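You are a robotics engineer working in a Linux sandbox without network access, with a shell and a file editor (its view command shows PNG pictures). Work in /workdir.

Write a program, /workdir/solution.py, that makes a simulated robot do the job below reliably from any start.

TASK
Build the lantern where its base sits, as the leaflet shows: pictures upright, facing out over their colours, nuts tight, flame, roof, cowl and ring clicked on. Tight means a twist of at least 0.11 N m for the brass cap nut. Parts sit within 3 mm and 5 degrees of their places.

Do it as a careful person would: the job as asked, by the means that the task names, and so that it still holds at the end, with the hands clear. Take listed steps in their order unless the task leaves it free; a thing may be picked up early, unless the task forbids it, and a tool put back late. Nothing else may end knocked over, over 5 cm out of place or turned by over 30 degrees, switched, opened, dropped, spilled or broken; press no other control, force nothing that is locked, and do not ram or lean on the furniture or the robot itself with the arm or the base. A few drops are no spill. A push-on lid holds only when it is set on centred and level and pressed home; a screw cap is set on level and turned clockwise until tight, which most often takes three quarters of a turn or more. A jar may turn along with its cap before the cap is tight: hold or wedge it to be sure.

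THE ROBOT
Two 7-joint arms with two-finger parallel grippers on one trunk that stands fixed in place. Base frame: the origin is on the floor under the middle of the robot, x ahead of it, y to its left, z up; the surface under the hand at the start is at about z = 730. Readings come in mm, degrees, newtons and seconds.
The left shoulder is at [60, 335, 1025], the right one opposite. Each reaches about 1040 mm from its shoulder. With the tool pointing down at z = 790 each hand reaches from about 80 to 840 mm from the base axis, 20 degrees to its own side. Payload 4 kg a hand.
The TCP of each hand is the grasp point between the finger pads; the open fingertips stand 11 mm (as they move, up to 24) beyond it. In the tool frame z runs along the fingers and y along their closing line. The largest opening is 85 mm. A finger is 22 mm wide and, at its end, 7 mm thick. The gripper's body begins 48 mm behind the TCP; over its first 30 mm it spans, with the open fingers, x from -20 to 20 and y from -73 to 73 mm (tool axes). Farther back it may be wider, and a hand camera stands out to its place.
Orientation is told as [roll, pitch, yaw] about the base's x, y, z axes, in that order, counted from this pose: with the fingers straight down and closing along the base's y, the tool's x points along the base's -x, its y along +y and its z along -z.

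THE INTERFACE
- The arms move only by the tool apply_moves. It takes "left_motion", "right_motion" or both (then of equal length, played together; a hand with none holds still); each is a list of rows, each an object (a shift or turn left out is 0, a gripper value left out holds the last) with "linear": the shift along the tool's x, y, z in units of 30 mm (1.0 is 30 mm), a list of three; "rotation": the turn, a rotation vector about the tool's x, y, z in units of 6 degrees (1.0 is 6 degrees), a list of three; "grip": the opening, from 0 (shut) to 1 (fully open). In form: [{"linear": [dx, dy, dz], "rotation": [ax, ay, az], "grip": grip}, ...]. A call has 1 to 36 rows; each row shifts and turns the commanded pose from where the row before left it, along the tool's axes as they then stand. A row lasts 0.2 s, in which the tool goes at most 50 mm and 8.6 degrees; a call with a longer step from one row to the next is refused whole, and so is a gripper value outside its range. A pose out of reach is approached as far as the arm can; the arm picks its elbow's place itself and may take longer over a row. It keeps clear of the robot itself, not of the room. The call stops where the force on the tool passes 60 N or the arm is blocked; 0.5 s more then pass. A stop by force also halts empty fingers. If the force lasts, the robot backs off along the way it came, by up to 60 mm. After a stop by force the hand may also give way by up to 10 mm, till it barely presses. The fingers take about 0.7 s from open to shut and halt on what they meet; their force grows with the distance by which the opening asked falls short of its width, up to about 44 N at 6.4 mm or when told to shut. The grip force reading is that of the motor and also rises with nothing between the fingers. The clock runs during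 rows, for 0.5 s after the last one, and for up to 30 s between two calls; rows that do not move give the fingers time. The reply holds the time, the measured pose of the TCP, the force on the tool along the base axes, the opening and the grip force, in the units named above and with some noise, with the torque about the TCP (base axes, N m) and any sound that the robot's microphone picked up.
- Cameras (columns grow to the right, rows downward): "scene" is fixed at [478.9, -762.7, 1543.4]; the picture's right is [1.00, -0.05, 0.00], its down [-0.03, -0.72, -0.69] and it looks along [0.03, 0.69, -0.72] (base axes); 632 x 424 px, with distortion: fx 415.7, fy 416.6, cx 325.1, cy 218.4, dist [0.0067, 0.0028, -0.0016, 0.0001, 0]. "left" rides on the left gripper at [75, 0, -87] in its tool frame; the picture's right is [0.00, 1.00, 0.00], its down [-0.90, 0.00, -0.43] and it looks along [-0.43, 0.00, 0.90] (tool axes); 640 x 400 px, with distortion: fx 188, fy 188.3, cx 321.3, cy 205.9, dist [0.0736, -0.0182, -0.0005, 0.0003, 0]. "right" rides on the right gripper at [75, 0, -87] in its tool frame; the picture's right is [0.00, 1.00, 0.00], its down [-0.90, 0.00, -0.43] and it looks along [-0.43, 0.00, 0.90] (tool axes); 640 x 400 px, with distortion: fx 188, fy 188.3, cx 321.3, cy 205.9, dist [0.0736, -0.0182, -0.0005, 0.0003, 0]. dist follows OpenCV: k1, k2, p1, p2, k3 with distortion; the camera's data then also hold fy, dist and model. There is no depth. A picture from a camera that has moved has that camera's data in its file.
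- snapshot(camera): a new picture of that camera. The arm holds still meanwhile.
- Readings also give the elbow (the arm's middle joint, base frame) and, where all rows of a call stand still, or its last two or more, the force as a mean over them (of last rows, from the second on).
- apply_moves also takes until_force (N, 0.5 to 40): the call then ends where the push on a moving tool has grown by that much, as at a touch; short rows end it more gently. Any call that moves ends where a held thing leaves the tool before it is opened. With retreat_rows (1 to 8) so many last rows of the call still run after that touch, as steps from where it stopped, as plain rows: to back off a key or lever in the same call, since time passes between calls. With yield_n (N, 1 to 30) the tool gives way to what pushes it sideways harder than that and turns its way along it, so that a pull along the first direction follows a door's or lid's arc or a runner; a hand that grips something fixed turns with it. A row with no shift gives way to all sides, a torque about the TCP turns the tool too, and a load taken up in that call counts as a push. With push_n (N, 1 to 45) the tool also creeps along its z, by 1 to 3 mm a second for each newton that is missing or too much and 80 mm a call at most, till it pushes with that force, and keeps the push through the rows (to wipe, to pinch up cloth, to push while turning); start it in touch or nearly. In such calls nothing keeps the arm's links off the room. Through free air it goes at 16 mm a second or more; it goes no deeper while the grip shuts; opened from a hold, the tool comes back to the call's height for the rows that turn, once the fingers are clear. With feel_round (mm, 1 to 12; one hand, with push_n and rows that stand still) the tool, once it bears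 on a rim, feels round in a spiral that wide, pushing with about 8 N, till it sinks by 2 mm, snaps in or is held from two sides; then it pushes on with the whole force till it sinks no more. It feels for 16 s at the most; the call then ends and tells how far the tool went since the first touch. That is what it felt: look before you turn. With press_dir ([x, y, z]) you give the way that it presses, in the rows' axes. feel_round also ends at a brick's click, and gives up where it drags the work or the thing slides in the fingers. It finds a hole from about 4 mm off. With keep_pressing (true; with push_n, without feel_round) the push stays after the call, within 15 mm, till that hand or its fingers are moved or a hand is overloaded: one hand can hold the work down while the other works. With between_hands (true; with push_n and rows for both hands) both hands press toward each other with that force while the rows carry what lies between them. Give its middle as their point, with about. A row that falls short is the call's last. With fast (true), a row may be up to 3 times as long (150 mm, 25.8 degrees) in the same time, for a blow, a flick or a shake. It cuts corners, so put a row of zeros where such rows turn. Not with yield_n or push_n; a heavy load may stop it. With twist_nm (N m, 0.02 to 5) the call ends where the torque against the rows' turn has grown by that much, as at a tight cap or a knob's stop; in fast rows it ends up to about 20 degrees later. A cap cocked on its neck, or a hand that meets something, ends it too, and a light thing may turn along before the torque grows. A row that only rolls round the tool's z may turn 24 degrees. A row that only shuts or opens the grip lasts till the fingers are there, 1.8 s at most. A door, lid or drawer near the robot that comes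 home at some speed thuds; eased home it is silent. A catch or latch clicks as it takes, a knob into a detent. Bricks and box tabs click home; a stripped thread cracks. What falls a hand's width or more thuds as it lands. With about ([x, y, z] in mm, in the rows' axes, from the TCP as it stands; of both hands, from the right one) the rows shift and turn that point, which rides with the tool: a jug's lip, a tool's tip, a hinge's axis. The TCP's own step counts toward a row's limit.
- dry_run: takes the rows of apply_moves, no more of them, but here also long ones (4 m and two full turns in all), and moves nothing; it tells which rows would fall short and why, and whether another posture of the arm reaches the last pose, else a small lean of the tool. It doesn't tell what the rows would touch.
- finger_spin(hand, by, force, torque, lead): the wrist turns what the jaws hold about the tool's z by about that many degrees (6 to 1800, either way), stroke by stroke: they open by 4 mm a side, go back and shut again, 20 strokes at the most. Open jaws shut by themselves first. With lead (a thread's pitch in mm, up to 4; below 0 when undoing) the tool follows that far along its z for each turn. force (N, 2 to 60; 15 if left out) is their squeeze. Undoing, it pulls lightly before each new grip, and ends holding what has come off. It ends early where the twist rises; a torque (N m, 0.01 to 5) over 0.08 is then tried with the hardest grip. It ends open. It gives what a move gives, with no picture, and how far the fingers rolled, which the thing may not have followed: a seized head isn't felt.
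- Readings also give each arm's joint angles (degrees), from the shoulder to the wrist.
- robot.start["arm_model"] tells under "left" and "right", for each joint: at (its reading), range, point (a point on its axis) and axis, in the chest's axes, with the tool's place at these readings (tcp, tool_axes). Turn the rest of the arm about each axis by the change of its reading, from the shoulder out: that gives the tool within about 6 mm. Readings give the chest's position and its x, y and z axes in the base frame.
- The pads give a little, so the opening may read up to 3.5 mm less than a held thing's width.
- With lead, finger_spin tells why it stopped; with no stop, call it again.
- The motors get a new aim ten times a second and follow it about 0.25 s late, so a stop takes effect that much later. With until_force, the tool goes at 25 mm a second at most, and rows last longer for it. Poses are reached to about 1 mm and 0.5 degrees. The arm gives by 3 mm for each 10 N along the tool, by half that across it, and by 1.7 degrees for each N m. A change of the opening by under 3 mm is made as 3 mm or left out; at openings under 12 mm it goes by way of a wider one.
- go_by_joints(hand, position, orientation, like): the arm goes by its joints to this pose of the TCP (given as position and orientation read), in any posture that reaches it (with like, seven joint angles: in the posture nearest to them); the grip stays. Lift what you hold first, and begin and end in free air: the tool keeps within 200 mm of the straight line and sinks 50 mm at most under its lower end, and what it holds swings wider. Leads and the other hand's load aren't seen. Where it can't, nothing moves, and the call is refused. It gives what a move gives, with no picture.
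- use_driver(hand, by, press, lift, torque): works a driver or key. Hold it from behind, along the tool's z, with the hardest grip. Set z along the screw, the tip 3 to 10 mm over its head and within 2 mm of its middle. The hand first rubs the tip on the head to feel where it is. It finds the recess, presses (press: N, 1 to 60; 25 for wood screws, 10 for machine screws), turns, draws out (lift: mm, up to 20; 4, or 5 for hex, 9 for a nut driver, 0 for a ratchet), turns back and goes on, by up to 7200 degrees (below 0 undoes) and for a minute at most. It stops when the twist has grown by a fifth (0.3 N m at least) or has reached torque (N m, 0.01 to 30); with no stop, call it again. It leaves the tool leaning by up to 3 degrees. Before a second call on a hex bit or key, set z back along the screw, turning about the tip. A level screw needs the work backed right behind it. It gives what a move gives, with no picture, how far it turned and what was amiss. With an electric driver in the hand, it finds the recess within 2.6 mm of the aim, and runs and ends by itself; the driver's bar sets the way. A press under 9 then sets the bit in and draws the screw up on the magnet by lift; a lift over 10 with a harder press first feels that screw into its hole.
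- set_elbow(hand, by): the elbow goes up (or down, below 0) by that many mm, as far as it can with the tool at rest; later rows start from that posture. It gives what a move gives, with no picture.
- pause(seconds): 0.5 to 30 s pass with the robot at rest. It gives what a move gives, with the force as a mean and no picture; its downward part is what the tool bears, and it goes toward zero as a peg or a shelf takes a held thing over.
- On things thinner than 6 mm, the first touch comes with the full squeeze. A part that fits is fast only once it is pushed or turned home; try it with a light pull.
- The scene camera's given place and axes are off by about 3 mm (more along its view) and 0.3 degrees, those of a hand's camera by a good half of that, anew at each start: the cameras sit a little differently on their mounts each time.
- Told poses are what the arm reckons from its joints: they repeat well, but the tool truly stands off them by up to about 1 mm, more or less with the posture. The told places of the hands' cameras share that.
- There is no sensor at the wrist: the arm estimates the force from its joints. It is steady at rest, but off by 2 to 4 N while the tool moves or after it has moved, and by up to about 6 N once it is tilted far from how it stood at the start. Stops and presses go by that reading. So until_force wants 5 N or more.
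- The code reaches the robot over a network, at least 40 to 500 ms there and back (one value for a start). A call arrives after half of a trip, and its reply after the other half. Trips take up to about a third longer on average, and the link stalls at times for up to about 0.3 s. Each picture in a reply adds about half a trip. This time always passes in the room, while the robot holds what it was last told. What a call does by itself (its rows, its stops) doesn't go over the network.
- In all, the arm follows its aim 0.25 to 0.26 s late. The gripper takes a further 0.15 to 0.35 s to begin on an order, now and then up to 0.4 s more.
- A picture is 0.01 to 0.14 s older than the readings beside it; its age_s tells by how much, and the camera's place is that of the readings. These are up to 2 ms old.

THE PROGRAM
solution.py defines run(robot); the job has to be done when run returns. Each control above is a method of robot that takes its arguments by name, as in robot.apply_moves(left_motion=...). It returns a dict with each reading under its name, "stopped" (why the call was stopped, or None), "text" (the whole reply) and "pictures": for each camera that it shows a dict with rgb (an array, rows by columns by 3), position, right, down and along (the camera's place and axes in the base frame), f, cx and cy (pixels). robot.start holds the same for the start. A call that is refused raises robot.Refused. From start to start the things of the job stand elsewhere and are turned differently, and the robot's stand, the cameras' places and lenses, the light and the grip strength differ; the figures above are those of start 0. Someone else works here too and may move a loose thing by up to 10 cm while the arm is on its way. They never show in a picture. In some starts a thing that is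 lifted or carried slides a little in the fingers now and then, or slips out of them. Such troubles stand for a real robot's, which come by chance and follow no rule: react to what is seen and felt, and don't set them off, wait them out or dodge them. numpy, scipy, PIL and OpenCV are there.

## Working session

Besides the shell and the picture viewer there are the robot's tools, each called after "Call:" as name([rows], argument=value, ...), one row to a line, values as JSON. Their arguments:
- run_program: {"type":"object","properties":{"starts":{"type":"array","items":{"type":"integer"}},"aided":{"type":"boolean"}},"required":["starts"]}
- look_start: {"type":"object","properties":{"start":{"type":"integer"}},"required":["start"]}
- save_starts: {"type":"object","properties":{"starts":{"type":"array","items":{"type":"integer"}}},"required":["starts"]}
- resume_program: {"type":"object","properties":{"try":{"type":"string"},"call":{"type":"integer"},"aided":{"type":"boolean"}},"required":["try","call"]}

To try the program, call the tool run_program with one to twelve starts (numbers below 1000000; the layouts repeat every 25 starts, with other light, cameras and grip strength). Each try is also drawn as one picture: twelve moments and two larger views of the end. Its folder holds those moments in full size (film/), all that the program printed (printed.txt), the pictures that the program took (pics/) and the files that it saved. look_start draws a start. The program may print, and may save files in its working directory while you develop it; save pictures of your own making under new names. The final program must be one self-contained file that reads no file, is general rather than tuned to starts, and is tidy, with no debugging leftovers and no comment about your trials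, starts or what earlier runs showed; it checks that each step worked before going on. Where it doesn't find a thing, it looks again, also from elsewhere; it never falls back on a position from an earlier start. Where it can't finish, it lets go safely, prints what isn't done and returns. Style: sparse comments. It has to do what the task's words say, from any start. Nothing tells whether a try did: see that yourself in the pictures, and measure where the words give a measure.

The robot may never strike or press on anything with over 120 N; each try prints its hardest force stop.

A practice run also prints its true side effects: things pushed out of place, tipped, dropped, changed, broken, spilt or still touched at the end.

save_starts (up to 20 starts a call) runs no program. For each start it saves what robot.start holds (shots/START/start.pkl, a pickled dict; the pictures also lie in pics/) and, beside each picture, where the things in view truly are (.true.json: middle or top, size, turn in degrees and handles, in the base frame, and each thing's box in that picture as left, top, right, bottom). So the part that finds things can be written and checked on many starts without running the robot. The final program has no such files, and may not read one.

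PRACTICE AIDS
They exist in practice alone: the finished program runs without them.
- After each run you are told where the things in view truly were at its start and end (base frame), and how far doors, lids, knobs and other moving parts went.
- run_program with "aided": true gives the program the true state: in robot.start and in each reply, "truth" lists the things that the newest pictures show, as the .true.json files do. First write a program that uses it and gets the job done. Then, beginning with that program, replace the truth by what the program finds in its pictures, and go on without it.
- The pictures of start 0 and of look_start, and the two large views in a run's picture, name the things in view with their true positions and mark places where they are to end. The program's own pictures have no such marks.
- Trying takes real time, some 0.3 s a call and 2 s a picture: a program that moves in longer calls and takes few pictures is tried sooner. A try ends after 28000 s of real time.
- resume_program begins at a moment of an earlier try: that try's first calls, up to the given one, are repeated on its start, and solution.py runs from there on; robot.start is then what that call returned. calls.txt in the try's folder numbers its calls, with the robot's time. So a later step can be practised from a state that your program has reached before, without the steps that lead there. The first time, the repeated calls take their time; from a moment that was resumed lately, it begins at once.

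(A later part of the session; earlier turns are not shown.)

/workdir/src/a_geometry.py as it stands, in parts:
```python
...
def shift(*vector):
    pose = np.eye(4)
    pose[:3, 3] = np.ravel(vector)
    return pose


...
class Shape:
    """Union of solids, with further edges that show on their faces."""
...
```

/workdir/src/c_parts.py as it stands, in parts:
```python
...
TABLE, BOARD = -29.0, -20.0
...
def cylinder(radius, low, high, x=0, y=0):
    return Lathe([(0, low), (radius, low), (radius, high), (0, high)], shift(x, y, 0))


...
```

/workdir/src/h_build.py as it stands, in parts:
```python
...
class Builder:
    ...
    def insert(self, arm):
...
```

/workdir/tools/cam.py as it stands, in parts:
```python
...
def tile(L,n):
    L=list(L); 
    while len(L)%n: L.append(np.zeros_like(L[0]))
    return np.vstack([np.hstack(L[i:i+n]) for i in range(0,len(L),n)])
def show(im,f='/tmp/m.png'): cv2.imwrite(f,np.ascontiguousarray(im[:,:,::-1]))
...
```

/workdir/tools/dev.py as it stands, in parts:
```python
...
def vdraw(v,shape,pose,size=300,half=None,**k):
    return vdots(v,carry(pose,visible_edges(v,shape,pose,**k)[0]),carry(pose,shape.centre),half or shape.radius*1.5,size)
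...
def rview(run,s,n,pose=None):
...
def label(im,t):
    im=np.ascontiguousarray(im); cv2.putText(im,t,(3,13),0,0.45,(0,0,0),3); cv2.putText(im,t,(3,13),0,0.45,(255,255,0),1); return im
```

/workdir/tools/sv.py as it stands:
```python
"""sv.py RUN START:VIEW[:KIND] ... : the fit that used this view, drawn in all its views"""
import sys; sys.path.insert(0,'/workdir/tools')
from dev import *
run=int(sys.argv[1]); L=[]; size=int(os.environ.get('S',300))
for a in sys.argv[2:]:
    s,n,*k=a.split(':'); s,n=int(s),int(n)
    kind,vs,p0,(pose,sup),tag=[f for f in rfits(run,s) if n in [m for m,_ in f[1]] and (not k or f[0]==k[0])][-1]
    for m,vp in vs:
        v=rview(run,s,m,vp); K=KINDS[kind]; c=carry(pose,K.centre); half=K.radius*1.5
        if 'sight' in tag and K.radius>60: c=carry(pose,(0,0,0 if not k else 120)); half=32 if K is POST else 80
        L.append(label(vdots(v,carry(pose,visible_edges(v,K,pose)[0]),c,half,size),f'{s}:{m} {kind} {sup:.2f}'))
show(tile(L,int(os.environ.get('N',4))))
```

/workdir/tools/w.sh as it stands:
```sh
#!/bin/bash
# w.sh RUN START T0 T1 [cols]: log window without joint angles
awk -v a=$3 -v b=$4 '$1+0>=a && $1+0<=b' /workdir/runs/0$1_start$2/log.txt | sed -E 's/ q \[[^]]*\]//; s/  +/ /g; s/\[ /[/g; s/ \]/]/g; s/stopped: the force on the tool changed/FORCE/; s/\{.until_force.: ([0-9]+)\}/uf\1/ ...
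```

```bash
cd /workdir && tools/w.sh 13 2 409 460 420 | head -40; grep -n "snap" runs/013_start*/log.txt | sed -E 's/ q \[[^]]*\]//; s/  +/ /g' | cut -c1-260
```

```text
 409.8 l post_helper 13 [591.6 143.9 874.3] [-0.2 39.9 120.2] F [-2.4 1.4 4.2] g 85.2 0.0
 411.0 r insert 2 uf7 [660.6 26.9 838.2] [-0.2 9.9 -105.1] F [-0.5 -0.8 0.5] g 37.5 43.7
 411.0 fit BATTERY [46, 47] sup 0.00 d [0. 0. 0.] rot [0. 0. 0.] -> [659.6 24.9 758.5] t0.0@0 off [0. 0.4 0.2] [-0.2 -0.4 -0.1]
 411.0 fit BODY [46, 47] sup 0.57 d [-0. -0.9 0.1] rot [0.1 0. 0.] -> [659.6 24. 754.5] t0.1@-79 off [0. 0.4 0.2] [-0.2 -0.4 -0.1]
 411.0 fit FLAME [46, 47] sup 0.60 d [0.2 0.7 0.2] rot [0.9 -0.2 -0.] -> [660.3 26.1 813.1] t0.8@-91 off [0. 0.4 0.2] [-0.2 -0.4 -0.1]
 411.0 SIGHT flame top part [660. 25. 812.7] t0.2@12 seat [659.6 24.4 794.5] t0.0@0 yaw -0.1/0.1 TRUE-est [0.9 1. 0.8] tilt 0/0.2 yaw -70.0
 413.4 r insert 2 [659.7 25.8 835.2] [-0.1 8.9 -105.] F [0.1 -0.6 0.7] g 37.5 43.3
 414.7 r insert 2 [660.6 25.3 835.2] [-0.1 8.9 -105.1] F [0.3 -0.8 0.8] g 37.5 43.4
 415.9 r insert 2 [659.8 25.4 835.4] [0.4 9.4 -104.5] F [0.4 -0.3 0.5] g 37.5 44.3
 417.1 r insert 2 [660. 25.9 835.7] [-0.1 8.9 -105.] F [-0.4 0.5 0.3] g 37.5 43.6
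 418.4 r insert 2 [659.9 26. 836.1] [-0.1 9. -105.1] F [-0.4 0.6 0.4] g 37.5 43.1
 422.0 r lower 14 uf7 [660.2 25.6 821.3] [0. 9.1 -105.1] F [-0.9 -1.2 3.7] g 37.5 43.8
 423.0 r lower 1 uf7 [660.7 26. 821.1] [0.1 9.2 -105.] F [-0.4 -1.6 6.3] g 37.5 43.9
 424.4 r lower 3 uf7 [660.8 25.8 821.2] [0.3 9.5 -105.] F [-1.3 -2.1 9.5] g 37.5 43.1
 424.4 LOWERED flame top proud 1.6 TRUE-est [0.5 0.4 -0.6] tilt 0/0.5 yaw -70.0
 427.3 r insert 10 {'push_n': 15} [661.4 26.4 820.9] [0.5 9.7 -105.] F [-1.7 -2.3 14.9] g 37.5 44.4
 430.2 r insert 10 {'push_n': 25} [661.8 26.7 819.9] [0.5 9.7 -105.1] F [-5. -4.1 24.5] g 37.5 43.3 heard: snap
 433.0 r insert 10 {'push_n': 35} [662.2 27.2 817.3] [0.5 10.1 -105.1] F [-10.3 -7.1 35.5] g 37.5 43.8
 435.8 r insert 10 {'push_n': 45} [662.8 29.6 797.3] [0.5 10.1 -104.9] F [-10.3 -4.4 44.6] g 37.2 41.2
 438.1 r release 1 [662.7 28.6 798.1] [0.2 10.1 -105.] F [0.3 0.5 1.1] g 48.0 0.1
 440.2 r release 4 [657.3 19.3 798.4] [0.2 9.2 -104.8] F [-0.4 -0.3 0.8] g 48.5 0.0
 440.2 Trouble: the right arm was held up.
 443.7 l move 13 [419. 445.7 999.6] [0.1 10.2 179.9] F [-1.5 0.5 1.1] g 85.2 0.1
 448.4 r move 18 [417.8 -446.6 999.7] [0. 10. -179.9] F [0. -0.5 1.2] g 48.0 0.1
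 452.1 l move 12 [569.1 27.9 848.8] [0.3 20. 179.9] F [-1.8 0. -0.1] g 85.2 0.2
 457.5 l move 19 [662.5 14.8 837.1] [0.1 -20.1 -90.4] F [-0.7 2.2 3.5] g 85.2 0.0
runs/013_start0/log.txt:301: 471.6 r insert 10 {'push_n': 15} [662.1 -24.2 819.4] [ 0.3 0.2 -120.4] F [-2.7 0.7 14.3] M [-0.06, -0.04, 0.29] g 38.0 43.9 heard: snap
runs/013_start11/log.txt:256: 394.6 r insert 10 {'push_n': 15} [662.4 -23.6 819.3] [ 0.1 -1.9 -150. ] F [-3.3 -0.1 14.3] M [-0.28, -0.09, 0.02] g 37.7 48.7 heard: snap
runs/013_start11/log.txt:2547:4410.1 r insert 10 {'push_n': 25} [660.2 -25. 939.8] [ 0.1 11.2 -149.8] F [-7.1 -1.1 23.1] M [-0.2, -0.04, 0.1] g 37.9 48.9 heard: snap
runs/013_start2/log.txt:259: 430.2 r insert 10 {'push_n': 25} [661.8 26.7 819.9] [ 0.5 9.7 -105.1] F [-5. -4.1 24.5] M [0.03, 0.28, 0.02] g 37.5 43.3 heard: snap
runs/013_start23/log.txt:250: 380.1 r insert 10 {'push_n': 25} [ 662. -124.3 818.5] [ -0.1 -0.7 179.8] F [-4. -1.9 25.2] M [-0.32, 0.14, 0.11] g 38.0 38.8 heard: snap
runs/013_start23/log.txt:2149:3695.0 r insert 10 {'push_n': 35} [ 660.5 -124.1 939.4] [ 0. 11.2 -165.2] F [-6.4 -2.1 33.8] M [-0.17, 0.24, 0.25] g 38.0 39.0 heard: snap
runs/013_start8/log.txt:270: 470.2 r insert 10 {'push_n': 25} [662. -73.7 817.9] [ -0.1 -0.4 -165.1] F [-6.9 -2.7 24.9] M [-0.03, -0.02, 0.2] g 38.0 46.3 heard: snap
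runs/013_start8/log.txt:274: 480.5 r release 4 [660.6 -74.8 817.4] [ -0.1 -1.1 -165.2] F [-0.1 -0.1 -1.5] M [-0.09, 0.09, 0.11] g 48.3 0.1 heard: snap
```

```bash
cd /workdir && M=1 tools/w.sh 13 2 2412 2552 260 | head -70
```

```text
2412.8 r release 4 [652.3 -30.1 928.8] [0.1 10.5 -179.7] F [-0.9 -2.2 0.6] M [0.29, -0.04, 0.02] g 37.5 0.0
2412.8 DONE top frame real 2899 TRUE-est [0.4 0.1 0.5] tilt 0/0.0 yaw -90.0
2417.7 l move 20 [419.3 445. 1002.9] [0. 9.8 179.7] F [-2.2 0. 2.2] M [0.13, -0.04, 0.16] g 85.2 0.0
2422.8 r move 16 [472.3 17.1 778.9] [0.3 -20.1 120.2] F [-1. -1.5 -1.1] M [0.26, -0.05, -0.07] g 85.2 0.0
2429.9 r move 27 [484.2 -26.7 778.5] [-0.2 -20. -89.7] F [-1.3 -1. -1.1] M [0.09, -0.13, 0.08] g 85.2 0.0
2432.2 r move 4 [484.8 -74.4 777.8] [-0.2 -0.1 -89.5] F [-0.3 -0.9 0.4] M [0.04, -0.01, 0.0] g 85.2 0.1
2432.2 recognise cap nut [303, 304, 305] [485.3 -2.2 748.6] score 0.64 [485.7 -2.3 749.2] tilt 0 cpu 1
2432.2 LOCATED cap nut [485.7 -2.3 749.2] cpu 2 TRUE-est [0.3 0.3 -0.2] tilt 0/0.3 yaw 40.0
2438.4 r move 13 [478. -3.9 815.8] [-0.2 9.6 -173.2] F [-0.7 -0.3 0.6] M [0.01, -0.04, -0.06] g 38.8 0.0
2438.4 fit NUT [306] sup 0.45 d [-0.1 0.3 -0.] rot [0. 0. 0.] -> [485.5 -2. 739.5] t0.3@10 off
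2440.1 r pick 1 [480.7 -3.1 801.4] [-0.2 9.5 -173.2] F [-0.9 -1.2 1.] M [0.21, -0.13, 0.0] g 38.8 0.0
2442.1 r pick 4 uf7 [485.7 -3.3 770.3] [-0.1 9.5 -173.2] F [-0.6 -0.8 1.1] M [0.18, 0.02, 0.16] g 38.8 0.1
2443.3 r pick 2 [486.9 -1.5 765.1] [-0.1 9.6 -173.2] F [0.1 -1.5 -0.4] M [0.16, 0.01, 0.15] g 38.8 0.0
2444.5 r pick 2 [487.8 -0.8 765.6] [0.2 9.7 -173.5] F [0.5 -1.3 0.8] M [0.13, 0.13, 0.05] g 38.8 0.2
2446.6 r pick 2 [486.3 -2.4 764.8] [0.3 9.7 -173.5] F [-0.6 -0.9 1.4] M [0.16, -0.02, 0.01] g 38.8 0.0
2447.8 r pick 2 [487.3 -2.2 765.7] [-0.2 9.9 -173.6] F [0. -0.5 1.] M [0.07, 0.13, 0.09] g 38.8 0.1
2449.4 r pick 1 [487.2 -2.3 765.7] [-0.2 9.9 -173.6] F [-0.1 -0.4 0.8] M [0.04, 0.16, 0.13] g 20.8 43.7
2451.2 r pick 5 [487.8 -2.6 810.8] [-0.2 9.9 -173.6] F [-0.7 -1.5 0.8] M [0.14, -0.1, 0.0] g 20.8 44.0
2451.2 PICKED cap nut right cost 2.1 open 38.8 lean 10->10 TRUE-est [-0.3 -0.2 -0.3] tilt 0/0.2 yaw 40.0
2454.1 r move 10 [716.8 -30.2 936.] [-0.3 10. -164.8] F [0.3 -1.5 0.3] M [0.13, 0.03, 0.09] g 20.8 43.8
2458.7 l post_helper 17 [658.7 66.4 942.3] [0.2 74.8 120.] F [-3.6 2.1 6.9] M [0.47, 0.51, 0.22] g 85.2 0.0
2460.0 r insert 2 uf7 [716.6 -30.4 926.6] [-0.3 10. -164.8] F [-0.5 -2.2 0.2] M [0.37, 0.04, 0.12] g 20.8 44.1
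2460.0 fit NUT [307, 308] sup 0.45 d [0.3 0.2 1.9] rot [0.2 -0.8 -0.] -> [714.7 -30.4 902.6] t0.8@-144 off [-0.8 0. 0.4] [-0.3 -0.7 -0.3]
2460.0 SIGHT cap nut part [715.1 -30.7 900.3] t0.3@-75 seat [714.7 -30. 889.8] t0.0@0 yaw 15.3/15.1 TRUE-est [-0.2 0.8 -0.1] tilt 0/0.3 yaw 48.0
2462.3 r insert 2 [716.9 -30. 920.7] [-0.2 9.4 -164.7] F [-0.7 -1.1 0.] M [0.31, 0.0, 0.14] g 20.8 44.2
2464.4 r lower 6 uf7 [717.4 -29.3 916.9] [-0.2 9.5 -164.7] F [-0.4 1.1 4.5] M [0.08, -0.04, 0.07] g 20.5 44.0
2465.4 r lower 1 uf7 [717.3 -29.3 916.9] [-0.1 9.6 -164.7] F [-1.5 0.7 7.8] M [0.07, -0.03, 0.06] g 20.5 43.8
2467.0 r lower 4 uf7 [717.3 -29.4 916.9] [-0.2 9.8 -164.7] F [-3.2 -0.1 12.9] M [0.07, -0.02, 0.07] g 20.5 43.6
2467.0 LOWERED cap nut proud 3.2 TRUE-est [0.8 -0.4 -2.7] tilt 0/0.6 yaw 47.0
2474.2 r insert 2 {'push_n': 8, 'feel_round': 3} [716.9 -30.3 916.7] [-0.2 10.4 -164.7] F [1.1 1.5 0.4] M [0.15, -0.03, -0.01] g 20.5 43.5 the right tool went since the first touch: [-0.4, -0.7, -0.2] stopped in row 2 (right hand): it sank and bears again, or 
2475.6 r lower 3 uf7 [716.8 -30.4 916.6] [-0.2 10.5 -164.7] F [0.9 1.7 3.9] M [0.09, 0.02, -0.02] g 20.5 44.1
2476.6 r lower 1 uf7 [716.8 -30.5 916.6] [-0.2 10.6 -164.7] F [0.1 1.2 6.2] M [0.11, 0.04, 0.01] g 20.5 44.0
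2478.0 r lower 3 uf7 [716.8 -30.5 916.6] [-0.3 10.8 -164.8] F [-2.2 0. 11.9] M [0.12, 0.09, 0.01] g 20.5 44.1
2478.0 LOWERED cap nut proud 2.9 TRUE-est [1.1 -0.4 -2.4] tilt 0/1.6 yaw 44.0
2479.0 r insert 1 [716.8 -30.5 916.6] [-0.3 10.7 -164.8] F [0. 1.2 3.7] M [0.22, -0.08, 0.0] g 20.5 44.0
2480.7 r insert 3 uf7 [717.1 -30.7 916.7] [-0.1 9.3 -164.6] F [-0.6 0.1 -2.4] M [0.12, -0.08, 0.05] g 20.5 43.5 stopped in row 3 (right hand): the force on the tool changed by as much as was asked; the commanded pose now lies on the row's line, as far along as
2480.7 fit NUT [309, 310] sup 0.47 d [1.5 0.3 0.1] rot [0.9 -3.5 0.] -> [715.8 -30.3 892.6] t3.7@-163 off [-0.5 0.3 -0.2] [0.3 -0.1 -0.2]
2480.7 SIGHT cap nut part [714.9 -30.9 892.8] t0.1@-114 seat [714.7 -30. 889.8] t0.0@0 yaw 15.4/15.1 TRUE-est [1.1 -0.1 -2.5] tilt 0/0.1 yaw 42.0
2483.0 r insert 2 [716.7 -30.4 917.9] [-0.1 5.8 -165.] F [-2.3 -0.4 -6.6] M [0.08, -0.08, 0.12] g 20.5 44.2
2484.2 r insert 2 [717.3 -29.1 918.4] [0.1 5.6 -164.9] F [-2.9 0.3 -9.5] M [0.16, -0.07, 0.09] g 20.5 43.7
2485.4 r insert 2 [717.4 -29.1 918.4] [0.1 5.5 -164.8] F [-2.1 0.8 -9.9] M [0.17, -0.14, 0.12] g 20.5 43.6
2486.6 r insert 2 [716.4 -29.8 918.6] [-0.1 5.3 -164.8] F [-1.8 1.5 -10.1] M [0.24, -0.02, 0.06] g 20.5 43.6
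2487.8 r insert 2 [716.4 -29.8 918.7] [-0.1 5.4 -165.2] F [-3. 2.1 -9.6] M [0.14, 0.1, 0.1] g 20.5 44.3
2489.6 r lower 5 uf7 [716.5 -29.9 918.7] [-0.1 5.6 -165.2] F [-4.3 1.4 -8.8] M [0.09, 0.19, 0.12] g 20.5 43.7
2490.8 r lower 2 uf7 [716.8 -30. 918.7] [-0.1 5.9 -165.2] F [-4.9 0.8 -7.7] M [0.11, 0.19, 0.11] g 20.5 44.2
2492.7 r lower 5 uf7 [718.2 -30.5 916.7] [-0.3 6.2 -165.2] F [-5.3 -0.1 -3.3] M [0.11, 0.04, 0.09] g 20.0 44.0
2492.7 Trouble: the right arm was held up.
2496.9 l move 17 [418.7 446. 1000.8] [-0.1 10.1 -179.9] F [-0.4 -0.3 0.5] M [0.15, 0.14, 0.17] g 85.2 0.1
2498.4 r recover 3 uf7 [718.6 -30.3 916.9] [-0.3 6.1 -165.1] F [-3.9 0.8 -5.3] M [0.04, -0.03, 0.07] g 20.0 43.6 stopped in row 3 (right hand): the force on the tool changed by as much as was asked; the commanded pose now lies on the row's line, as far along a
2501.8 r move 11 [477.5 -6.4 859.9] [0.1 3.4 -173.2] F [-3.3 -3.2 -2.5] M [0.12, -0.03, -0.04] g 20.0 43.4 stops so far: 1, the hardest at 112 N stopped in row 11 (right hand): the force on the tool passed its limit at 112 N (the readings are from after the st
2501.8 Trouble: the right arm was held up.
2503.5 r recover 3 uf7 [477.5 -5.8 872.5] [0.4 3.1 -173.1] F [0. -0.7 -7.9] M [0.03, 0.83, 0.19] g 19.5 42.8 stops so far: 1, the hardest at 112 N
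2504.9 r move 3 [478.7 -6.2 834.5] [-0.9 6.9 -173.5] F [-3.6 -4.8 -0.7] M [0.19, -0.08, -0.01] g 17.2 36.3 stops so far: 2, the hardest at 135 N stopped in row 3 (right hand): the force on the tool passed its limit at 135 N (the readings are from after the sto
2504.9 Trouble: the right arm was held up.
2506.6 r recover 3 uf7 [477.2 -5.7 847.1] [-0.5 5.8 -172.8] F [-1.3 -1.2 -7.5] M [-0.12, 0.69, 0.01] g 17.2 35.7 stops so far: 2, the hardest at 135 N
2508.0 r move 3 [478.2 -10.7 834.3] [-1.7 8.2 -173.9] F [-5.3 -6.5 -0.1] M [0.3, 0.54, 0.06] g 16.8 36.3 stops so far: 3, the hardest at 135 N stopped in row 3 (right hand): the force on the tool passed its limit at 84 N (the readings are from after the stop);
2508.0 Trouble: the right arm was held up.
2510.2 r recover 3 uf7 [480. -8.8 847.5] [-1.5 8. -173.7] F [-3.4 -1.3 -7.4] M [0.18, 0.54, 0.23] g 16.5 36.4 stops so far: 3, the hardest at 135 N
2511.5 r move 3 [479.3 -17.1 833.4] [-1.1 8.6 -174.3] F [-3.9 -4. -3.2] M [0.19, 0.4, 0.27] g 16.8 36.5 stops so far: 4, the hardest at 135 N stopped in row 3 (right hand): the force on the tool passed its limit at 72 N (the readings are from after the stop); 
2511.5 Trouble: the right arm was held up.
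2511.5 GAVE UP cap nut the cap nut could not be fitted
2512.9 r recover 3 uf7 [479.2 -15.5 845.8] [-0.6 8.1 -174.] F [-1.4 -1.6 -6.8] M [0.05, 0.72, 0.13] g 16.8 36.8 stops so far: 4, the hardest at 135 N
2514.3 r move 3 [477.1 -20.9 833.2] [-0.7 9.1 -175.1] F [-5.1 -5.1 0.2] M [0.39, 0.41, 0.08] g 18.0 36.3 stops so far: 5, the hardest at 135 N stopped in row 3 (right hand): the force on the tool passed its limit at 81 N (the readings are from after the stop);
2514.3 recover failed the right arm was held up
2515.3 l 1 [418.8 445.4 1001.] [-0.1 10. 180.] F [-1.6 1.2 0.5] M [-0.07, -0.07, 0.12] g 85.2 0.1 stops so far: 5, the hardest at 135 N
2516.4 l 1 [418.8 445.4 1000.9] [-0.1 10. 180.] F [-1.5 1.1 0.7] M [-0.07, -0.05, 0.13] g 85.2 0.0 stops so far: 5, the hardest at 135 N
2518.6 r 1 [477.4 -20.3 834.8] [-1.6 9.2 -175.] F [-2.7 -2.4 -0.1] M [0.46, 0.03, -0.01] g 30.0 0.1 stops so far: 5, the hardest at 135 N
2521.0 r 4 [479.5 -16.8 996.5] [-0.2 8.3 -174.7] F [-0.7 -1.8 0.9] M [0.28, -0.07, 0.12] g 29.5 0.0 stops so far: 5, the hardest at 135 N
2524.1 r move 10 [571.2 -189.2 775.9] [0.5 -21. -179.7] F [-0.8 -1.3 -2.1] M [0.06, 0.02, -0.02] g 85.2 0.2 stops so far: 5, the hardest at 135 N
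2528.6 r move 16 [594.9 -165.9 774.3] [0.9 -19.4 89.9] F [-1. -1.6 -0.6] M [0.16, -0.13, -0.13] g 85.2 0.0 stops so far: 5, the hardest at 135 N
```

```bash
cd /workdir && grep -E "^ *(39[6-9][0-9])" runs/013_start0/log.txt | sed -E 's/  +/ /g' | cut -c1-330 | head -24; echo; grep -E "^ *(32[6-9][0-9])" runs/013_start8/log.txt | sed -E 's/  +/ /g' | cut -c1-250 | head -30
```

```text
3962.2 l tighten 13 {'fast': True, 'twist_nm': 0.1} [605.5 -79.8 909.6] [ -0.3 0. 163. ] F [ 0. 1. -1.5] M [-0.49, 0.06, -0.06] g 20.8 17.1 q [ 36 61 -2 30 2 89 -21] stopped in row 6 (left hand): the torque grew by the amount asked; the commanded pose is now the measured one
3963.9 l tighten 4 [605.5 -79.8 909.6] [ -0.3 0. 163.1] F [ 0. 1.1 -1.4] M [-0.49, 0.07, -0.04] g 20.8 16.8 q [ 36 62 -2 30 2 89 -21]
3966.1 l tighten 7 {'twist_nm': 0.16} [605.4 -79.9 909.6] [ -0.2 0. 157.3] F [ 0. 1.5 -0.8] M [-0.49, 0.09, -0.17] g 20.8 16.4 q [ 36 62 -3 30 3 89 -15]
3967.7 l tighten 4 [605.4 -79.9 909.6] [ -0.2 0. 157.3] F [ 0. 1.5 -0.8] M [-0.48, 0.1, -0.18] g 20.8 16.1 q [ 36 62 -3 30 3 89 -15]
3969.5 l tighten 7 {'twist_nm': 0.16} [605.4 -79.9 909.6] [ -0.2 0. 155. ] F [ 0.1 0.7 -0.4] M [-0.56, 0.1, -0.16] g 20.8 16.8 q [ 36 61 -3 30 3 89 -13] stopped in row 4 (left hand): the torque grew by the amount asked; the commanded pose is now the measured one
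3971.1 l tighten 4 [605.4 -79.9 909.6] [ -0.2 0. 155.1] F [ 0.1 0.6 -0.4] M [-0.55, 0.1, -0.14] g 20.8 17.4 q [ 36 62 -3 30 3 89 -13]
3972.6 l tighten 1 [605.4 -79.9 909.6] [ -0.2 0. 155. ] F [ 0. 0.8 -0.4] M [-0.56, 0.09, -0.14] g 28.8 0.0 q [ 36 62 -3 30 3 89 -13]
3974.2 l tighten 4 [605.4 -79.9 909.6] [ -0.2 0. 155. ] F [ 0. 0.8 -0.4] M [-0.55, 0.08, -0.15] g 28.8 0.1 q [ 36 62 -3 30 3 89 -13]
3975.7 l tighten 3 [604.6 -80.2 944.6] [ -0.2 0. 155. ] F [-1.2 1.5 -1.4] M [-0.48, -0.24, -0.14] g 28.8 0.1 q [ 36 62 -3 23 3 95 -13]
3975.7 DONE cap nut real 5068 TRUE-est [-0.1 -0.1 5. ] tilt 0/0.0 yaw -164.0
3979.6 l move 11 [787.2 136.1 820.7] [ -0.9 21.3 119.8] F [-4.7 2.1 3.9] M [-0.65, -0.06, -0.02] g 85.6 0.2 q [ 3 65 -18 44 0 57 52] stops so far: 1 stopped in row 11 (left hand): the arm was blocked (hand on something outside); the commanded pose is now the measured one
3979.6 Trouble: the left arm was held up.
3983.2 l move 13 [419.3 443.8 995. ] [ -0.2 10.6 -179.9] F [ 0.8 0.7 -1. ] M [-0.35, 0.07, 0.04] g 85.2 0.0 q [-20 6 1 111 -4 53 23] stops so far: 1
3987.0 l move 13 [776.1 139.7 776. ] [ -0.6 21.4 119.3] F [-17.9 12.2 10.6] M [-1.2, -0.79, -0.35] g 85.6 0.2 q [ 1 67 -19 50 1 51 53] stops so far: 1
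3987.0 look 521 l install/locate/inspect
3989.6 l move 4 [763.3 164.6 775.7] [ -0.5 40.1 119.8] F [1.8 1.4 0. ] M [-0.57, 0.07, -0.2] g 85.2 0.0 q [-18 68 -37 70 -5 29 71] stops so far: 1
3989.6 look 522 l install/locate/inspect
3992.4 l move 4 [806.3 101.3 774.4] [ -0.2 20.6 120.3] F [-2. 13.7 -3.3] M [-1.42, 0.13, -0.38] g 85.2 0.0 q [ 7 74 -17 33 1 60 49] stops so far: 1
3992.4 Trouble: the left arm was held up.
3996.2 l move 14 [ 420.3 434.5 1006.7] [ -0.4 9.9 179.7] F [-0.5 1. -0.7] M [-0.37, 0.05, -0.07] g 85.2 0.0 q [-18 5 1 110 -4 56 21] stops so far: 1
3996.2 Trouble: the left arm was held up.

3260.3 r tighten 4 [713.5 -25.2 911.9] [ 0. 14. -106.8] F [-2.2 -0.5 -3.4] M [-0.01, -0.56, 0.09] g 20.1 16.9 q [ 20 59 -1 36 -11 76 55]
3263.1 r tighten 7 {'twist_nm': 0.16} [713.1 -25. 911.9] [ 0. 14. -112.5] F [-2.3 1.1 -2.7] M [-0.1, -0.25, 0.03] g 20.1 16.3 q [ 21 58 0 40 -11 74 49]
3264.9 r tighten 4 [713.1 -25. 911.9] [ 0. 14. -112.5] F [-2.1 1.2 -2.8] M [-0.13, -0.23, 0.04] g 20.1 16.6 q [ 21 58 0 40 -11 74 49]
3266.8 r tighten 7 {'twist_nm': 0.16} [712.7 -25. 911.8] [ 0. 14. -115.3] F [ 0.1 -0.5 -2.3] M [-0.14, -0.08, 0.2] g 20.1 16.5 q [ 21 57 1 41 -11 72 46] stopped in row 4 (right hand): the torque grew by the amount asked; the commanded pose is now the
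3268.5 r tighten 4 [712.7 -25. 911.8] [ 0. 14. -115.3] F [-0.5 0.1 -2.2] M [-0.16, -0.08, 0.2] g 20.1 16.8 q [ 21 57 1 41 -11 72 47]
3270.1 r tighten 1 [712.7 -25. 911.8] [ 0. 14. -115.3] F [-0.6 -0.1 -2.3] M [-0.12, -0.07, 0.22] g 29.3 0.0 q [ 21 57 1 41 -11 72 47]
3271.8 r tighten 4 [712.7 -25. 911.8] [ 0. 14. -115.3] F [-0.9 0.2 -2.4] M [-0.13, -0.11, 0.2] g 29.3 0.0 q [ 21 57 1 41 -11 72 47]
3273.5 r tighten 3 [712.7 -25. 946.6] [ 0. 14. -115.3] F [-1.9 0.9 -3.2] M [-0.08, -0.31, 0.02] g 29.3 0.0 q [ 21 56 1 36 -11 78 46]
3273.5 DONE cap nut real 3507 TRUE-est [ 0.8 -1.5 6.5] tilt 0/0.0 yaw -92.0
3277.9 r move 13 [ 416.8 -443. 999.2] [ -0.3 10.1 179.9] F [-1.1 0.8 -2.9] M [-0.27, -0.28, 0.05] g 29.3 0.0 q [ -2 5 21 111 -8 55 26]
3281.2 l move 10 [465.5 113.7 776.5] [ 0.4 -20.1 179.4] F [ 1.7 -1.2 1.9] M [0.05, 0.0, -0.01] g 85.1 0.1 q [ 42 55 35 84 -35 73 4]
3281.2 look 489 l install/locate/inspect
3285.2 l move 11 [483.1 88. 782.2] [ -0.5 -18.4 -122.8] F [10.5 -9.4 8.3] M [1.3, 0.19, -1.33] g 85.1 0.1 q [ 43 52 41 95 -56 65 -34]
3285.2 look 490 l install/locate/inspect
3293.2 l move 31 [539. 141.8 796.8] [ -0.3 -19.8 29.7] F [-0.8 -1.3 0.6] M [-0.08, -0.52, 0.02] g 85.1 0.2 q [ 44 41 20 105 10 26 111]
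3293.2 look 491 l install/locate/inspect
3293.2 recognise cap nut [489, 490, 491] [489.5 114.7 748.2] score 0.44 [478.6 117.4 748.1] tilt 1 cpu 1
3293.2 recognise cap nut [489, 490, 491] [489.5 114.7 748.2] {'thorough': True} score 0.44 [478.6 117.4 748.1] tilt 1 cpu 5
3293.2 recognise cap nut [490, 489, 491] [480.2 115.5 739.1] score 0.44 [478.6 117.4 748.1] tilt 1 cpu 1
3293.2 recognise cap nut [490, 491, 489] [411.2 394.5 739.1] score 0.40 [421.1 378.5 738.3] tilt 90 cpu 1
3293.2 recognise cap nut [490, 491, 489] [423.2 370.5 748.1] score 0.39 [421.5 376.4 738.7] tilt 90 cpu 1
3293.2 recognise cap nut [490, 491, 489] [402.2 334.5 748.1] score 0.32 [399.8 349.7 739.2] tilt 90 cpu 1
3293.2 recognise cap nut [491, 490, 489] [ 438.2 -106.5 739.1] score 0.27 [ 425.4 -100.6 739. ] tilt 90 cpu 1
3293.2 recognise cap nut [491, 489, 490] [399.2 58.5 739.1] score 0.26 [382.1 42.5 738.9] tilt 90 cpu 1
3293.2 recognise cap nut [490, 491, 489] [399.2 352.5 739.1] score 0.31 [388.8 366.7 739.2] tilt 90 cpu 1
3293.2 recognise cap nut [491, 490, 489] [411.2 70.5 748.1] score 0.25 [398.8 57.7 739.3] tilt 90 cpu 1
```

View /workdir/start0/pics/000_scene.png

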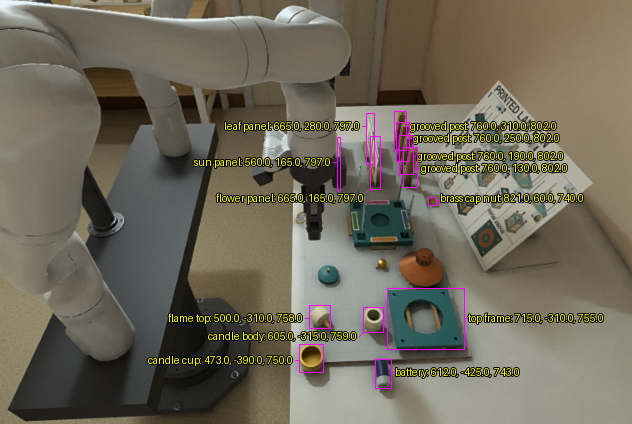

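```bash
cd /workdir && grep -n -E "look .* install/pick$|PICKED" runs/013_start2/log.txt | sed -n 1,40p | cut -c1-110; grep -n -E "look .* install/pick$|PICKED" runs/013_start8/log.txt | tail -8 | cut -c1-110
```

```text
92: 162.5     look 24 l install/pick
102: 175.3 PICKED candle cup left cost 3.2 open 66 lean 14->10 TRUE-est [ 0.3 -0.5  0.1] tilt 21/21.6 yaw 164.
131: 224.8     look 30 r install/pick
141: 237.1 PICKED candle body right cost 1.3 open 56 lean 10->10 TRUE-est [ 0.4  0.6 -0.1] tilt 0/0.0 yaw 114.
169: 289.0     look 35 r install/pick
179: 301.0 PICKED battery right cost 2.2 open 44 lean 10->10 TRUE-est [0.8 0.4 0.2] tilt 0/0.2 yaw -80.0
215: 361.2 PICKED flame top right cost 2.9 open 56 lean 30->60 TRUE-est [ 0.1 -0.8 -0.8] tilt 90/90.1 yaw -17.
230: 390.3     look 45 r install/pick
239: 401.8 PICKED flame top right cost 1.0 open 56 lean 10->10 TRUE-est [0.6 0.6 0.5] tilt 0/0.1 yaw -60.0
969:1935.4     look 274 l install/pick
977:1944.9 PICKED post left cost 1.7 open 38 lean 20->20 TRUE-est [0.5 0.3 0.8] tilt 0/0.1 yaw -90.0
999:1986.0     look 277 l install/pick
1009:1998.0 PICKED post left cost 0.8 open 38 lean 20->20 TRUE-est [ 0.9 -0.   0.5] tilt 0/0.2 yaw -90.0
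1035:2050.1     look 280 l install/pick
1045:2062.2 PICKED post left cost 1.0 open 38 lean 20->20 TRUE-est [0.7 0.1 0.2] tilt 0/0.2 yaw -90.0
1067:2106.8     look 283 l install/pick
1076:2117.5 PICKED post left cost 0.7 open 38 lean 10->10 TRUE-est [1.  0.1 0.7] tilt 0/0.1 yaw -90.0
1098:2159.7     look 286 l install/pick
1108:2171.5 PICKED flower panel left cost 0.8 open 21 lean 10->10 TRUE-est [-0.5 -0.1  0.7] tilt 1/0.7 yaw -89
1132:2214.0     look 289 l install/pick
1139:2222.5 PICKED wave panel left cost 1.8 open 21 lean 30->30 TRUE-est [ 0.3 -0.6  0.3] tilt 1/0.7 yaw -90.0
1163:2267.0     look 292 l install/pick
1173:2278.8 PICKED sun panel left cost 1.3 open 21 lean 20->20 TRUE-est [-0.  -0.1  0.4] tilt 0/0.4 yaw -90.0
1210:2331.5     look 297 l install/pick
1217:2339.9 PICKED leaf panel left cost 0.7 open 21 lean 10->10 TRUE-est [-0.8  0.1  1. ] tilt 0/0.2 yaw -89.0
1241:2377.8     look 300 r install/pick
1249:2387.7 PICKED top frame right cost 4.1 open 45 lean 10->10 TRUE-est [0.2 1.3 1.2] tilt 1/0.3 yaw -90.0
1278:2438.4     look 306 r install/pick
1288:2451.2 PICKED cap nut right cost 2.1 open 38.8 lean 10->10 TRUE-est [-0.3 -0.2 -0.3] tilt 0/0.2 yaw 40.0
1351:2543.5     look 314 r install/pick
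1358:2552.4 PICKED cap nut right cost 2.3 open 38.8 lean 20->20 TRUE-est [-126.   167.3   65.9] tilt 93/0.3 ya
1438:2709.9     look 323 l install/pick
1448:2722.3 PICKED cap nut left cost 5.4 open 38.8 lean 44->45 TRUE-est [ 1.7  0.  -0.1] tilt 87/88.5 yaw 111.
1498:2815.0     look 329 l install/pick
1506:2824.8 PICKED cap nut left cost 1.3 open 38.8 lean 0->0 TRUE-est [ 0.4 -0.4 -1.1] tilt 0/0.3 yaw -148.0
1566:2933.1     look 335 r install/pick
1575:2944.5 PICKED roof right cost 0.9 open 56 lean 20->20 
1738:3254.9     look 355 r install/pick
1747:3265.8 PICKED roof right cost 0.9 open 56 lean 20->20 
1904:3565.0     look 375 r install/pick
2191:4256.8 PICKED roof right cost 0.7 open 56 lean 10->10 
2354:4583.7     look 567 r install/pick
2361:4593.5 PICKED roof right cost 0.7 open 56 lean 10->10 
2529:4931.0     look 587 r install/pick
2539:4944.9 PICKED roof right cost 0.7 open 56 lean 10->10 
2696:5270.9     look 607 r install/pick
2706:5285.0 PICKED cowl right cost 3.1 open 68 lean 0->0 
2761:5386.4 PICKED ring right cost 2.8 open 59.6 lean 2->10 
```

```bash
cd /workdir && cat > /tmp/a.py <<'E'
import sys; sys.path.insert(0,'/workdir/tools')
from dev import *
L=[]
for n in (286,289,292,297):
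    v=rview(13,2,n); site=v.d['site']
    for k in (0,2):
        peg=Shape(cylinder(2.5,0,30)); pose=site@shift(100,155+60*k,BOARD)
        L.append(label(vdraw(v,peg,pose,300,45),f'{n} peg{k}'))
show(tile(L,4))
E
python /tmp/a.py; tools/w.sh 13 11 5160 5206 200 | tail -22; grep -n "missed the ring" runs/013_start8/log.txt
```

```text
5160.5 r put_down 5 uf7 [591.8 -161.8 767.1] [0.2 9.9 -150.8] F [-2.3 1. -0.8] g 49.1 47.9
5162.2 r put_down 5 uf7 [591.6 -162.3 763.] [0.3 9.9 -150.8] F [-1.8 2. 0.6] g 49.1 48.6
5163.6 r release 1 [591.6 -162.3 763.] [0.3 9.9 -150.8] F [-1.8 1.7 0.] g 60.8 0.0
5165.1 r release 4 [585.6 -165.2 800.9] [0.3 9.9 -150.8] F [-2. 1.2 -1.1] g 60.8 0.1
5168.0 r move 10 [417.5 -446. 999.7] [0.1 10.1 -179.9] F [-3.4 2.2 0.] g 60.8 0.1
5170.8 r move 9 [471.7 -356.2 785.3] [-0.1 -19.9 -179.7] F [-2.5 1.8 0.3] g 85.3 0.0
5175.1 r move 16 [485.9 -342.6 785.9] [0. -20. 89.9] F [-1.3 1.7 -1.2] g 85.3 0.1
5182.5 r move 30 [498.9 -379. 778.4] [-0.1 0. -60.] F [-1.7 2.4 -0.6] g 85.3 0.0
5182.5 recognise ring [866, 867, 868] [485.9 -355.7 746.1] score 0.51 [485.8 -352.8 747.3] tilt 97 cpu 3
5182.5 recognise ring [866, 867, 868] [485.9 -355.7 746.1] {'thorough': True} score 0.51 [485.8 -352.8 747.3] tilt 97 cpu 6
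5182.5 LOCATED ring [485.8 -352.8 747.3] cpu 10 
5196.0 r move 16 [515.6 -322.9 804.9] [-0.2 -36.7 -134.4] F [-2.4 2.1 -0.9] g 59.2 0.0
5196.0 fit RING [869] sup 0.39 d [0.1 0.5 0.2] rot [-0.2 0.2 -0.9] -> [466.6 -372.1 750.8] t97.2@45 off
5197.3 r pick 1 [509.9 -329.4 792.9] [-0.4 -37.1 -135.] F [-1.1 2.1 0.] g 59.2 0.2
5199.2 r pick 4 uf7 [496.6 -342.9 768.] [-0.3 -37.1 -135.1] F [-2. 3. -1.3] g 59.2 0.0
5200.3 r pick 2 [494.8 -343.8 765.] [-0.3 -37.1 -135.] F [-2.2 3.2 -0.8] g 59.2 0.1
5202.2 r pick 1 [494.8 -343.6 765.4] [-0.4 -37. -135.] F [-1.7 3.3 -1.3] g 0.0 39.3
5203.8 r pick 1 [494.9 -343.5 765.5] [-0.4 -37. -135.] F [-1.7 3.3 -1.5] g 59.2 0.0
5205.3 r pick 4 [515.2 -322.5 805.4] [-0.3 -36.9 -134.1] F [-2.6 3.4 -0.3] g 59.2 0.0
5205.3 Trouble: the fingers missed the ring.
2785:5430.3 Trouble: the fingers missed the ring.
2808:5480.9 Trouble: the fingers missed the ring.
2831:5532.4 Trouble: the fingers missed the ring.
```

View /tmp/m.png

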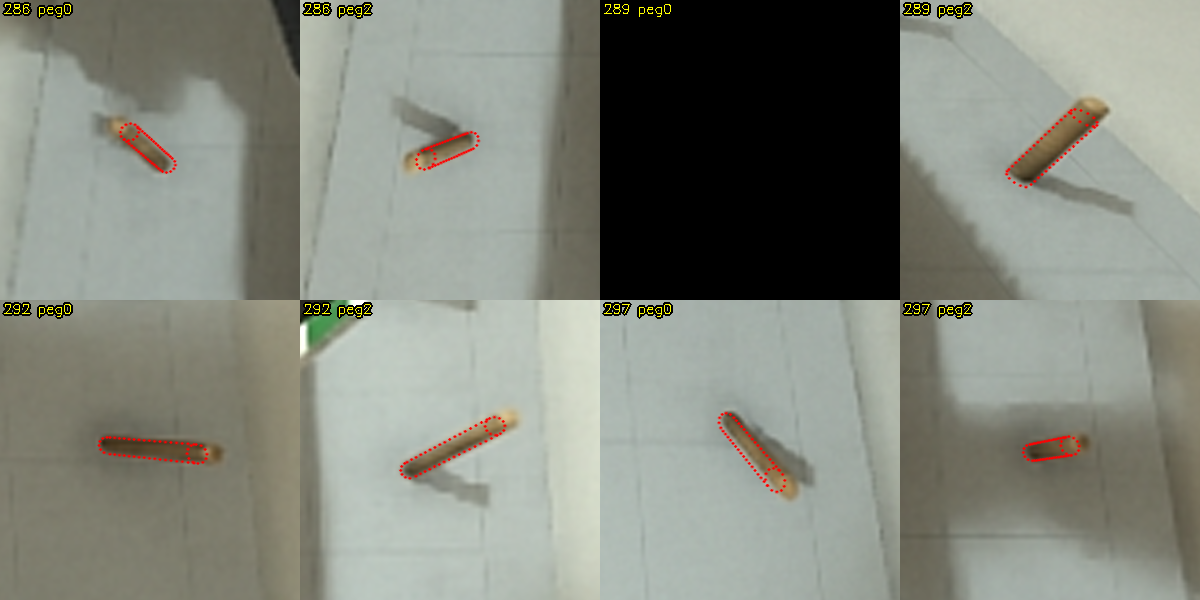

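```bash
cd /workdir && tools/w.sh 13 8 5400 5431 200 | tail -14; grep -E "look" runs/013_start8/log.txt | awk '$1>5380 && $1<5432' | cut -c1-80; grep -A12 "PICKED cowl" runs/013_start2/log.txt | head -0; tools/w.sh 13 2 5365 5420 200 | tail -34; S=400 N=4 python tools/sv.py 13 11:867 11:869
```

```text
5403.8 r move 16 [598.7 -347.8 786.3] [0.2 -20.3 149.9] F [-2. 0.5 -2.8] g 85.1 0.2
5408.8 r move 16 [636.3 -310.3 809.5] [0.2 -20. 59.8] F [-1.1 0.7 -2.3] g 85.1 0.0
5408.8 recognise ring [614, 615, 616] [610. -354.7 746.4] score 0.49 [611.3 -355.1 745.2] tilt 96 cpu 1
5408.8 recognise ring [614, 615, 616] [610. -354.7 746.4] {'thorough': True} score 0.49 [611.3 -355.1 745.2] tilt 96 cpu 5
5408.8 LOCATED ring [611.3 -355.1 745.2] cpu 6 
5418.6 r move 10 [622.2 -315.8 803.4] [0.3 36.2 74.5] F [-1.6 -1.1 -2.6] g 59.3 0.0
5418.6 fit RING [617] sup 0.35 d [0.4 0.5 -0.] rot [-0. 0. 1.6] -> [604.3 -381.3 748.2] t96.2@76 off
5420.5 r pick 1 [618.8 -322.9 790.8] [0.4 36.1 76.] F [-2. -1.1 -1.5] g 59.3 0.0
5422.8 r pick 4 uf7 [614.5 -341.3 766.3] [0.4 36.1 75.9] F [-2.6 -0.5 -2.3] g 59.3 0.0
5424.2 r pick 2 [613.5 -343.6 763.2] [-0.1 36.4 76.2] F [-2.6 -0.6 -1.9] g 59.3 0.0
5426.4 r pick 1 [613.4 -343.5 764.1] [-0.2 36.5 76.5] F [-1.9 0.3 1.6] g 4.6 43.5
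5428.4 r pick 1 [613.3 -343.3 763.2] [-0.1 36.5 76.4] F [-2.2 0.2 -2.2] g 60.0 0.0
5430.3 r pick 4 [621.7 -315.1 803.8] [-0.4 36.3 75.] F [-1.8 -0.7 -1.1] g 59.7 0.1
5430.3 Trouble: the fingers missed the ring.
5398.8     look 614 r install/locate/inspect
5403.8     look 615 r install/locate/inspect
5408.8     look 616 r install/locate/inspect
5418.6     look 617 r install/set_aside/pick
5382.9 r move 14 [417.6 -444.5 1000.9] [-0.2 10.1 179.9] F [0. -0.2 -0.6] g 85.2 0.2 stops so far: 7, the hardest at 135 N
5386.5 l move 14 [440.3 64.3 927.7] [0.2 0.1 90.2] F [-1.8 0.2 0.9] g 85.2 0.1 stops so far: 7, the hardest at 135 N
5388.9 l move 5 [430. 214.3 927.9] [0.1 10.3 90.3] F [-0.5 0.1 2.8] g 85.2 0.1 stops so far: 7, the hardest at 135 N
5391.6 l move 6 [528.5 355.9 927.9] [0. 15. 120.3] F [-1.8 0.5 2.7] g 85.2 0.0 stops so far: 7, the hardest at 135 N
5395.4 l move 12 [690.4 196.1 936.9] [-0.1 29.7 -179.5] F [-2.5 -0.2 2.4] g 85.2 0.0 stops so far: 7, the hardest at 135 N
5398.1 l move 6 [711.3 16.2 937.2] [0. 34.8 -179.9] F [-4.1 -0.7 2.5] g 85.2 0.1 stops so far: 7, the hardest at 135 N
5401.0 l move 8 [441.5 4.7 958.] [0.1 10.1 -179.9] F [-1.3 0.3 2.6] g 85.2 0.0 stops so far: 7, the hardest at 135 N
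5403.7 l move 6 [651.4 6.1 957.5] [-0.2 29.9 180.] F [-3.5 -0.2 2.6] g 85.2 0.2 stops so far: 7, the hardest at 135 N
5407.9 l move 13 [418.8 445.6 999.3] [0.1 9.8 -179.7] F [-1.7 0.9 2.9] g 85.2 0.0 stops so far: 7, the hardest at 135 N
5410.7 r move 10 [710. -173.7 929.6] [0.2 34.7 -180.] F [-0.1 -1.4 1.1] g 85.2 0.1 stops so far: 7, the hardest at 135 N
5414.0 r move 9 [660.3 -494.5 909.2] [-0.2 20. 179.8] F [-0.1 -1.6 0.5] g 85.2 0.1 stops so far: 7, the hardest at 135 N
5417.0 r move 5 [500.3 -493.7 909.4] [0. 10. 179.9] F [-0.6 -0.5 -0.5] g 85.2 0.0 stops so far: 7, the hardest at 135 N
```

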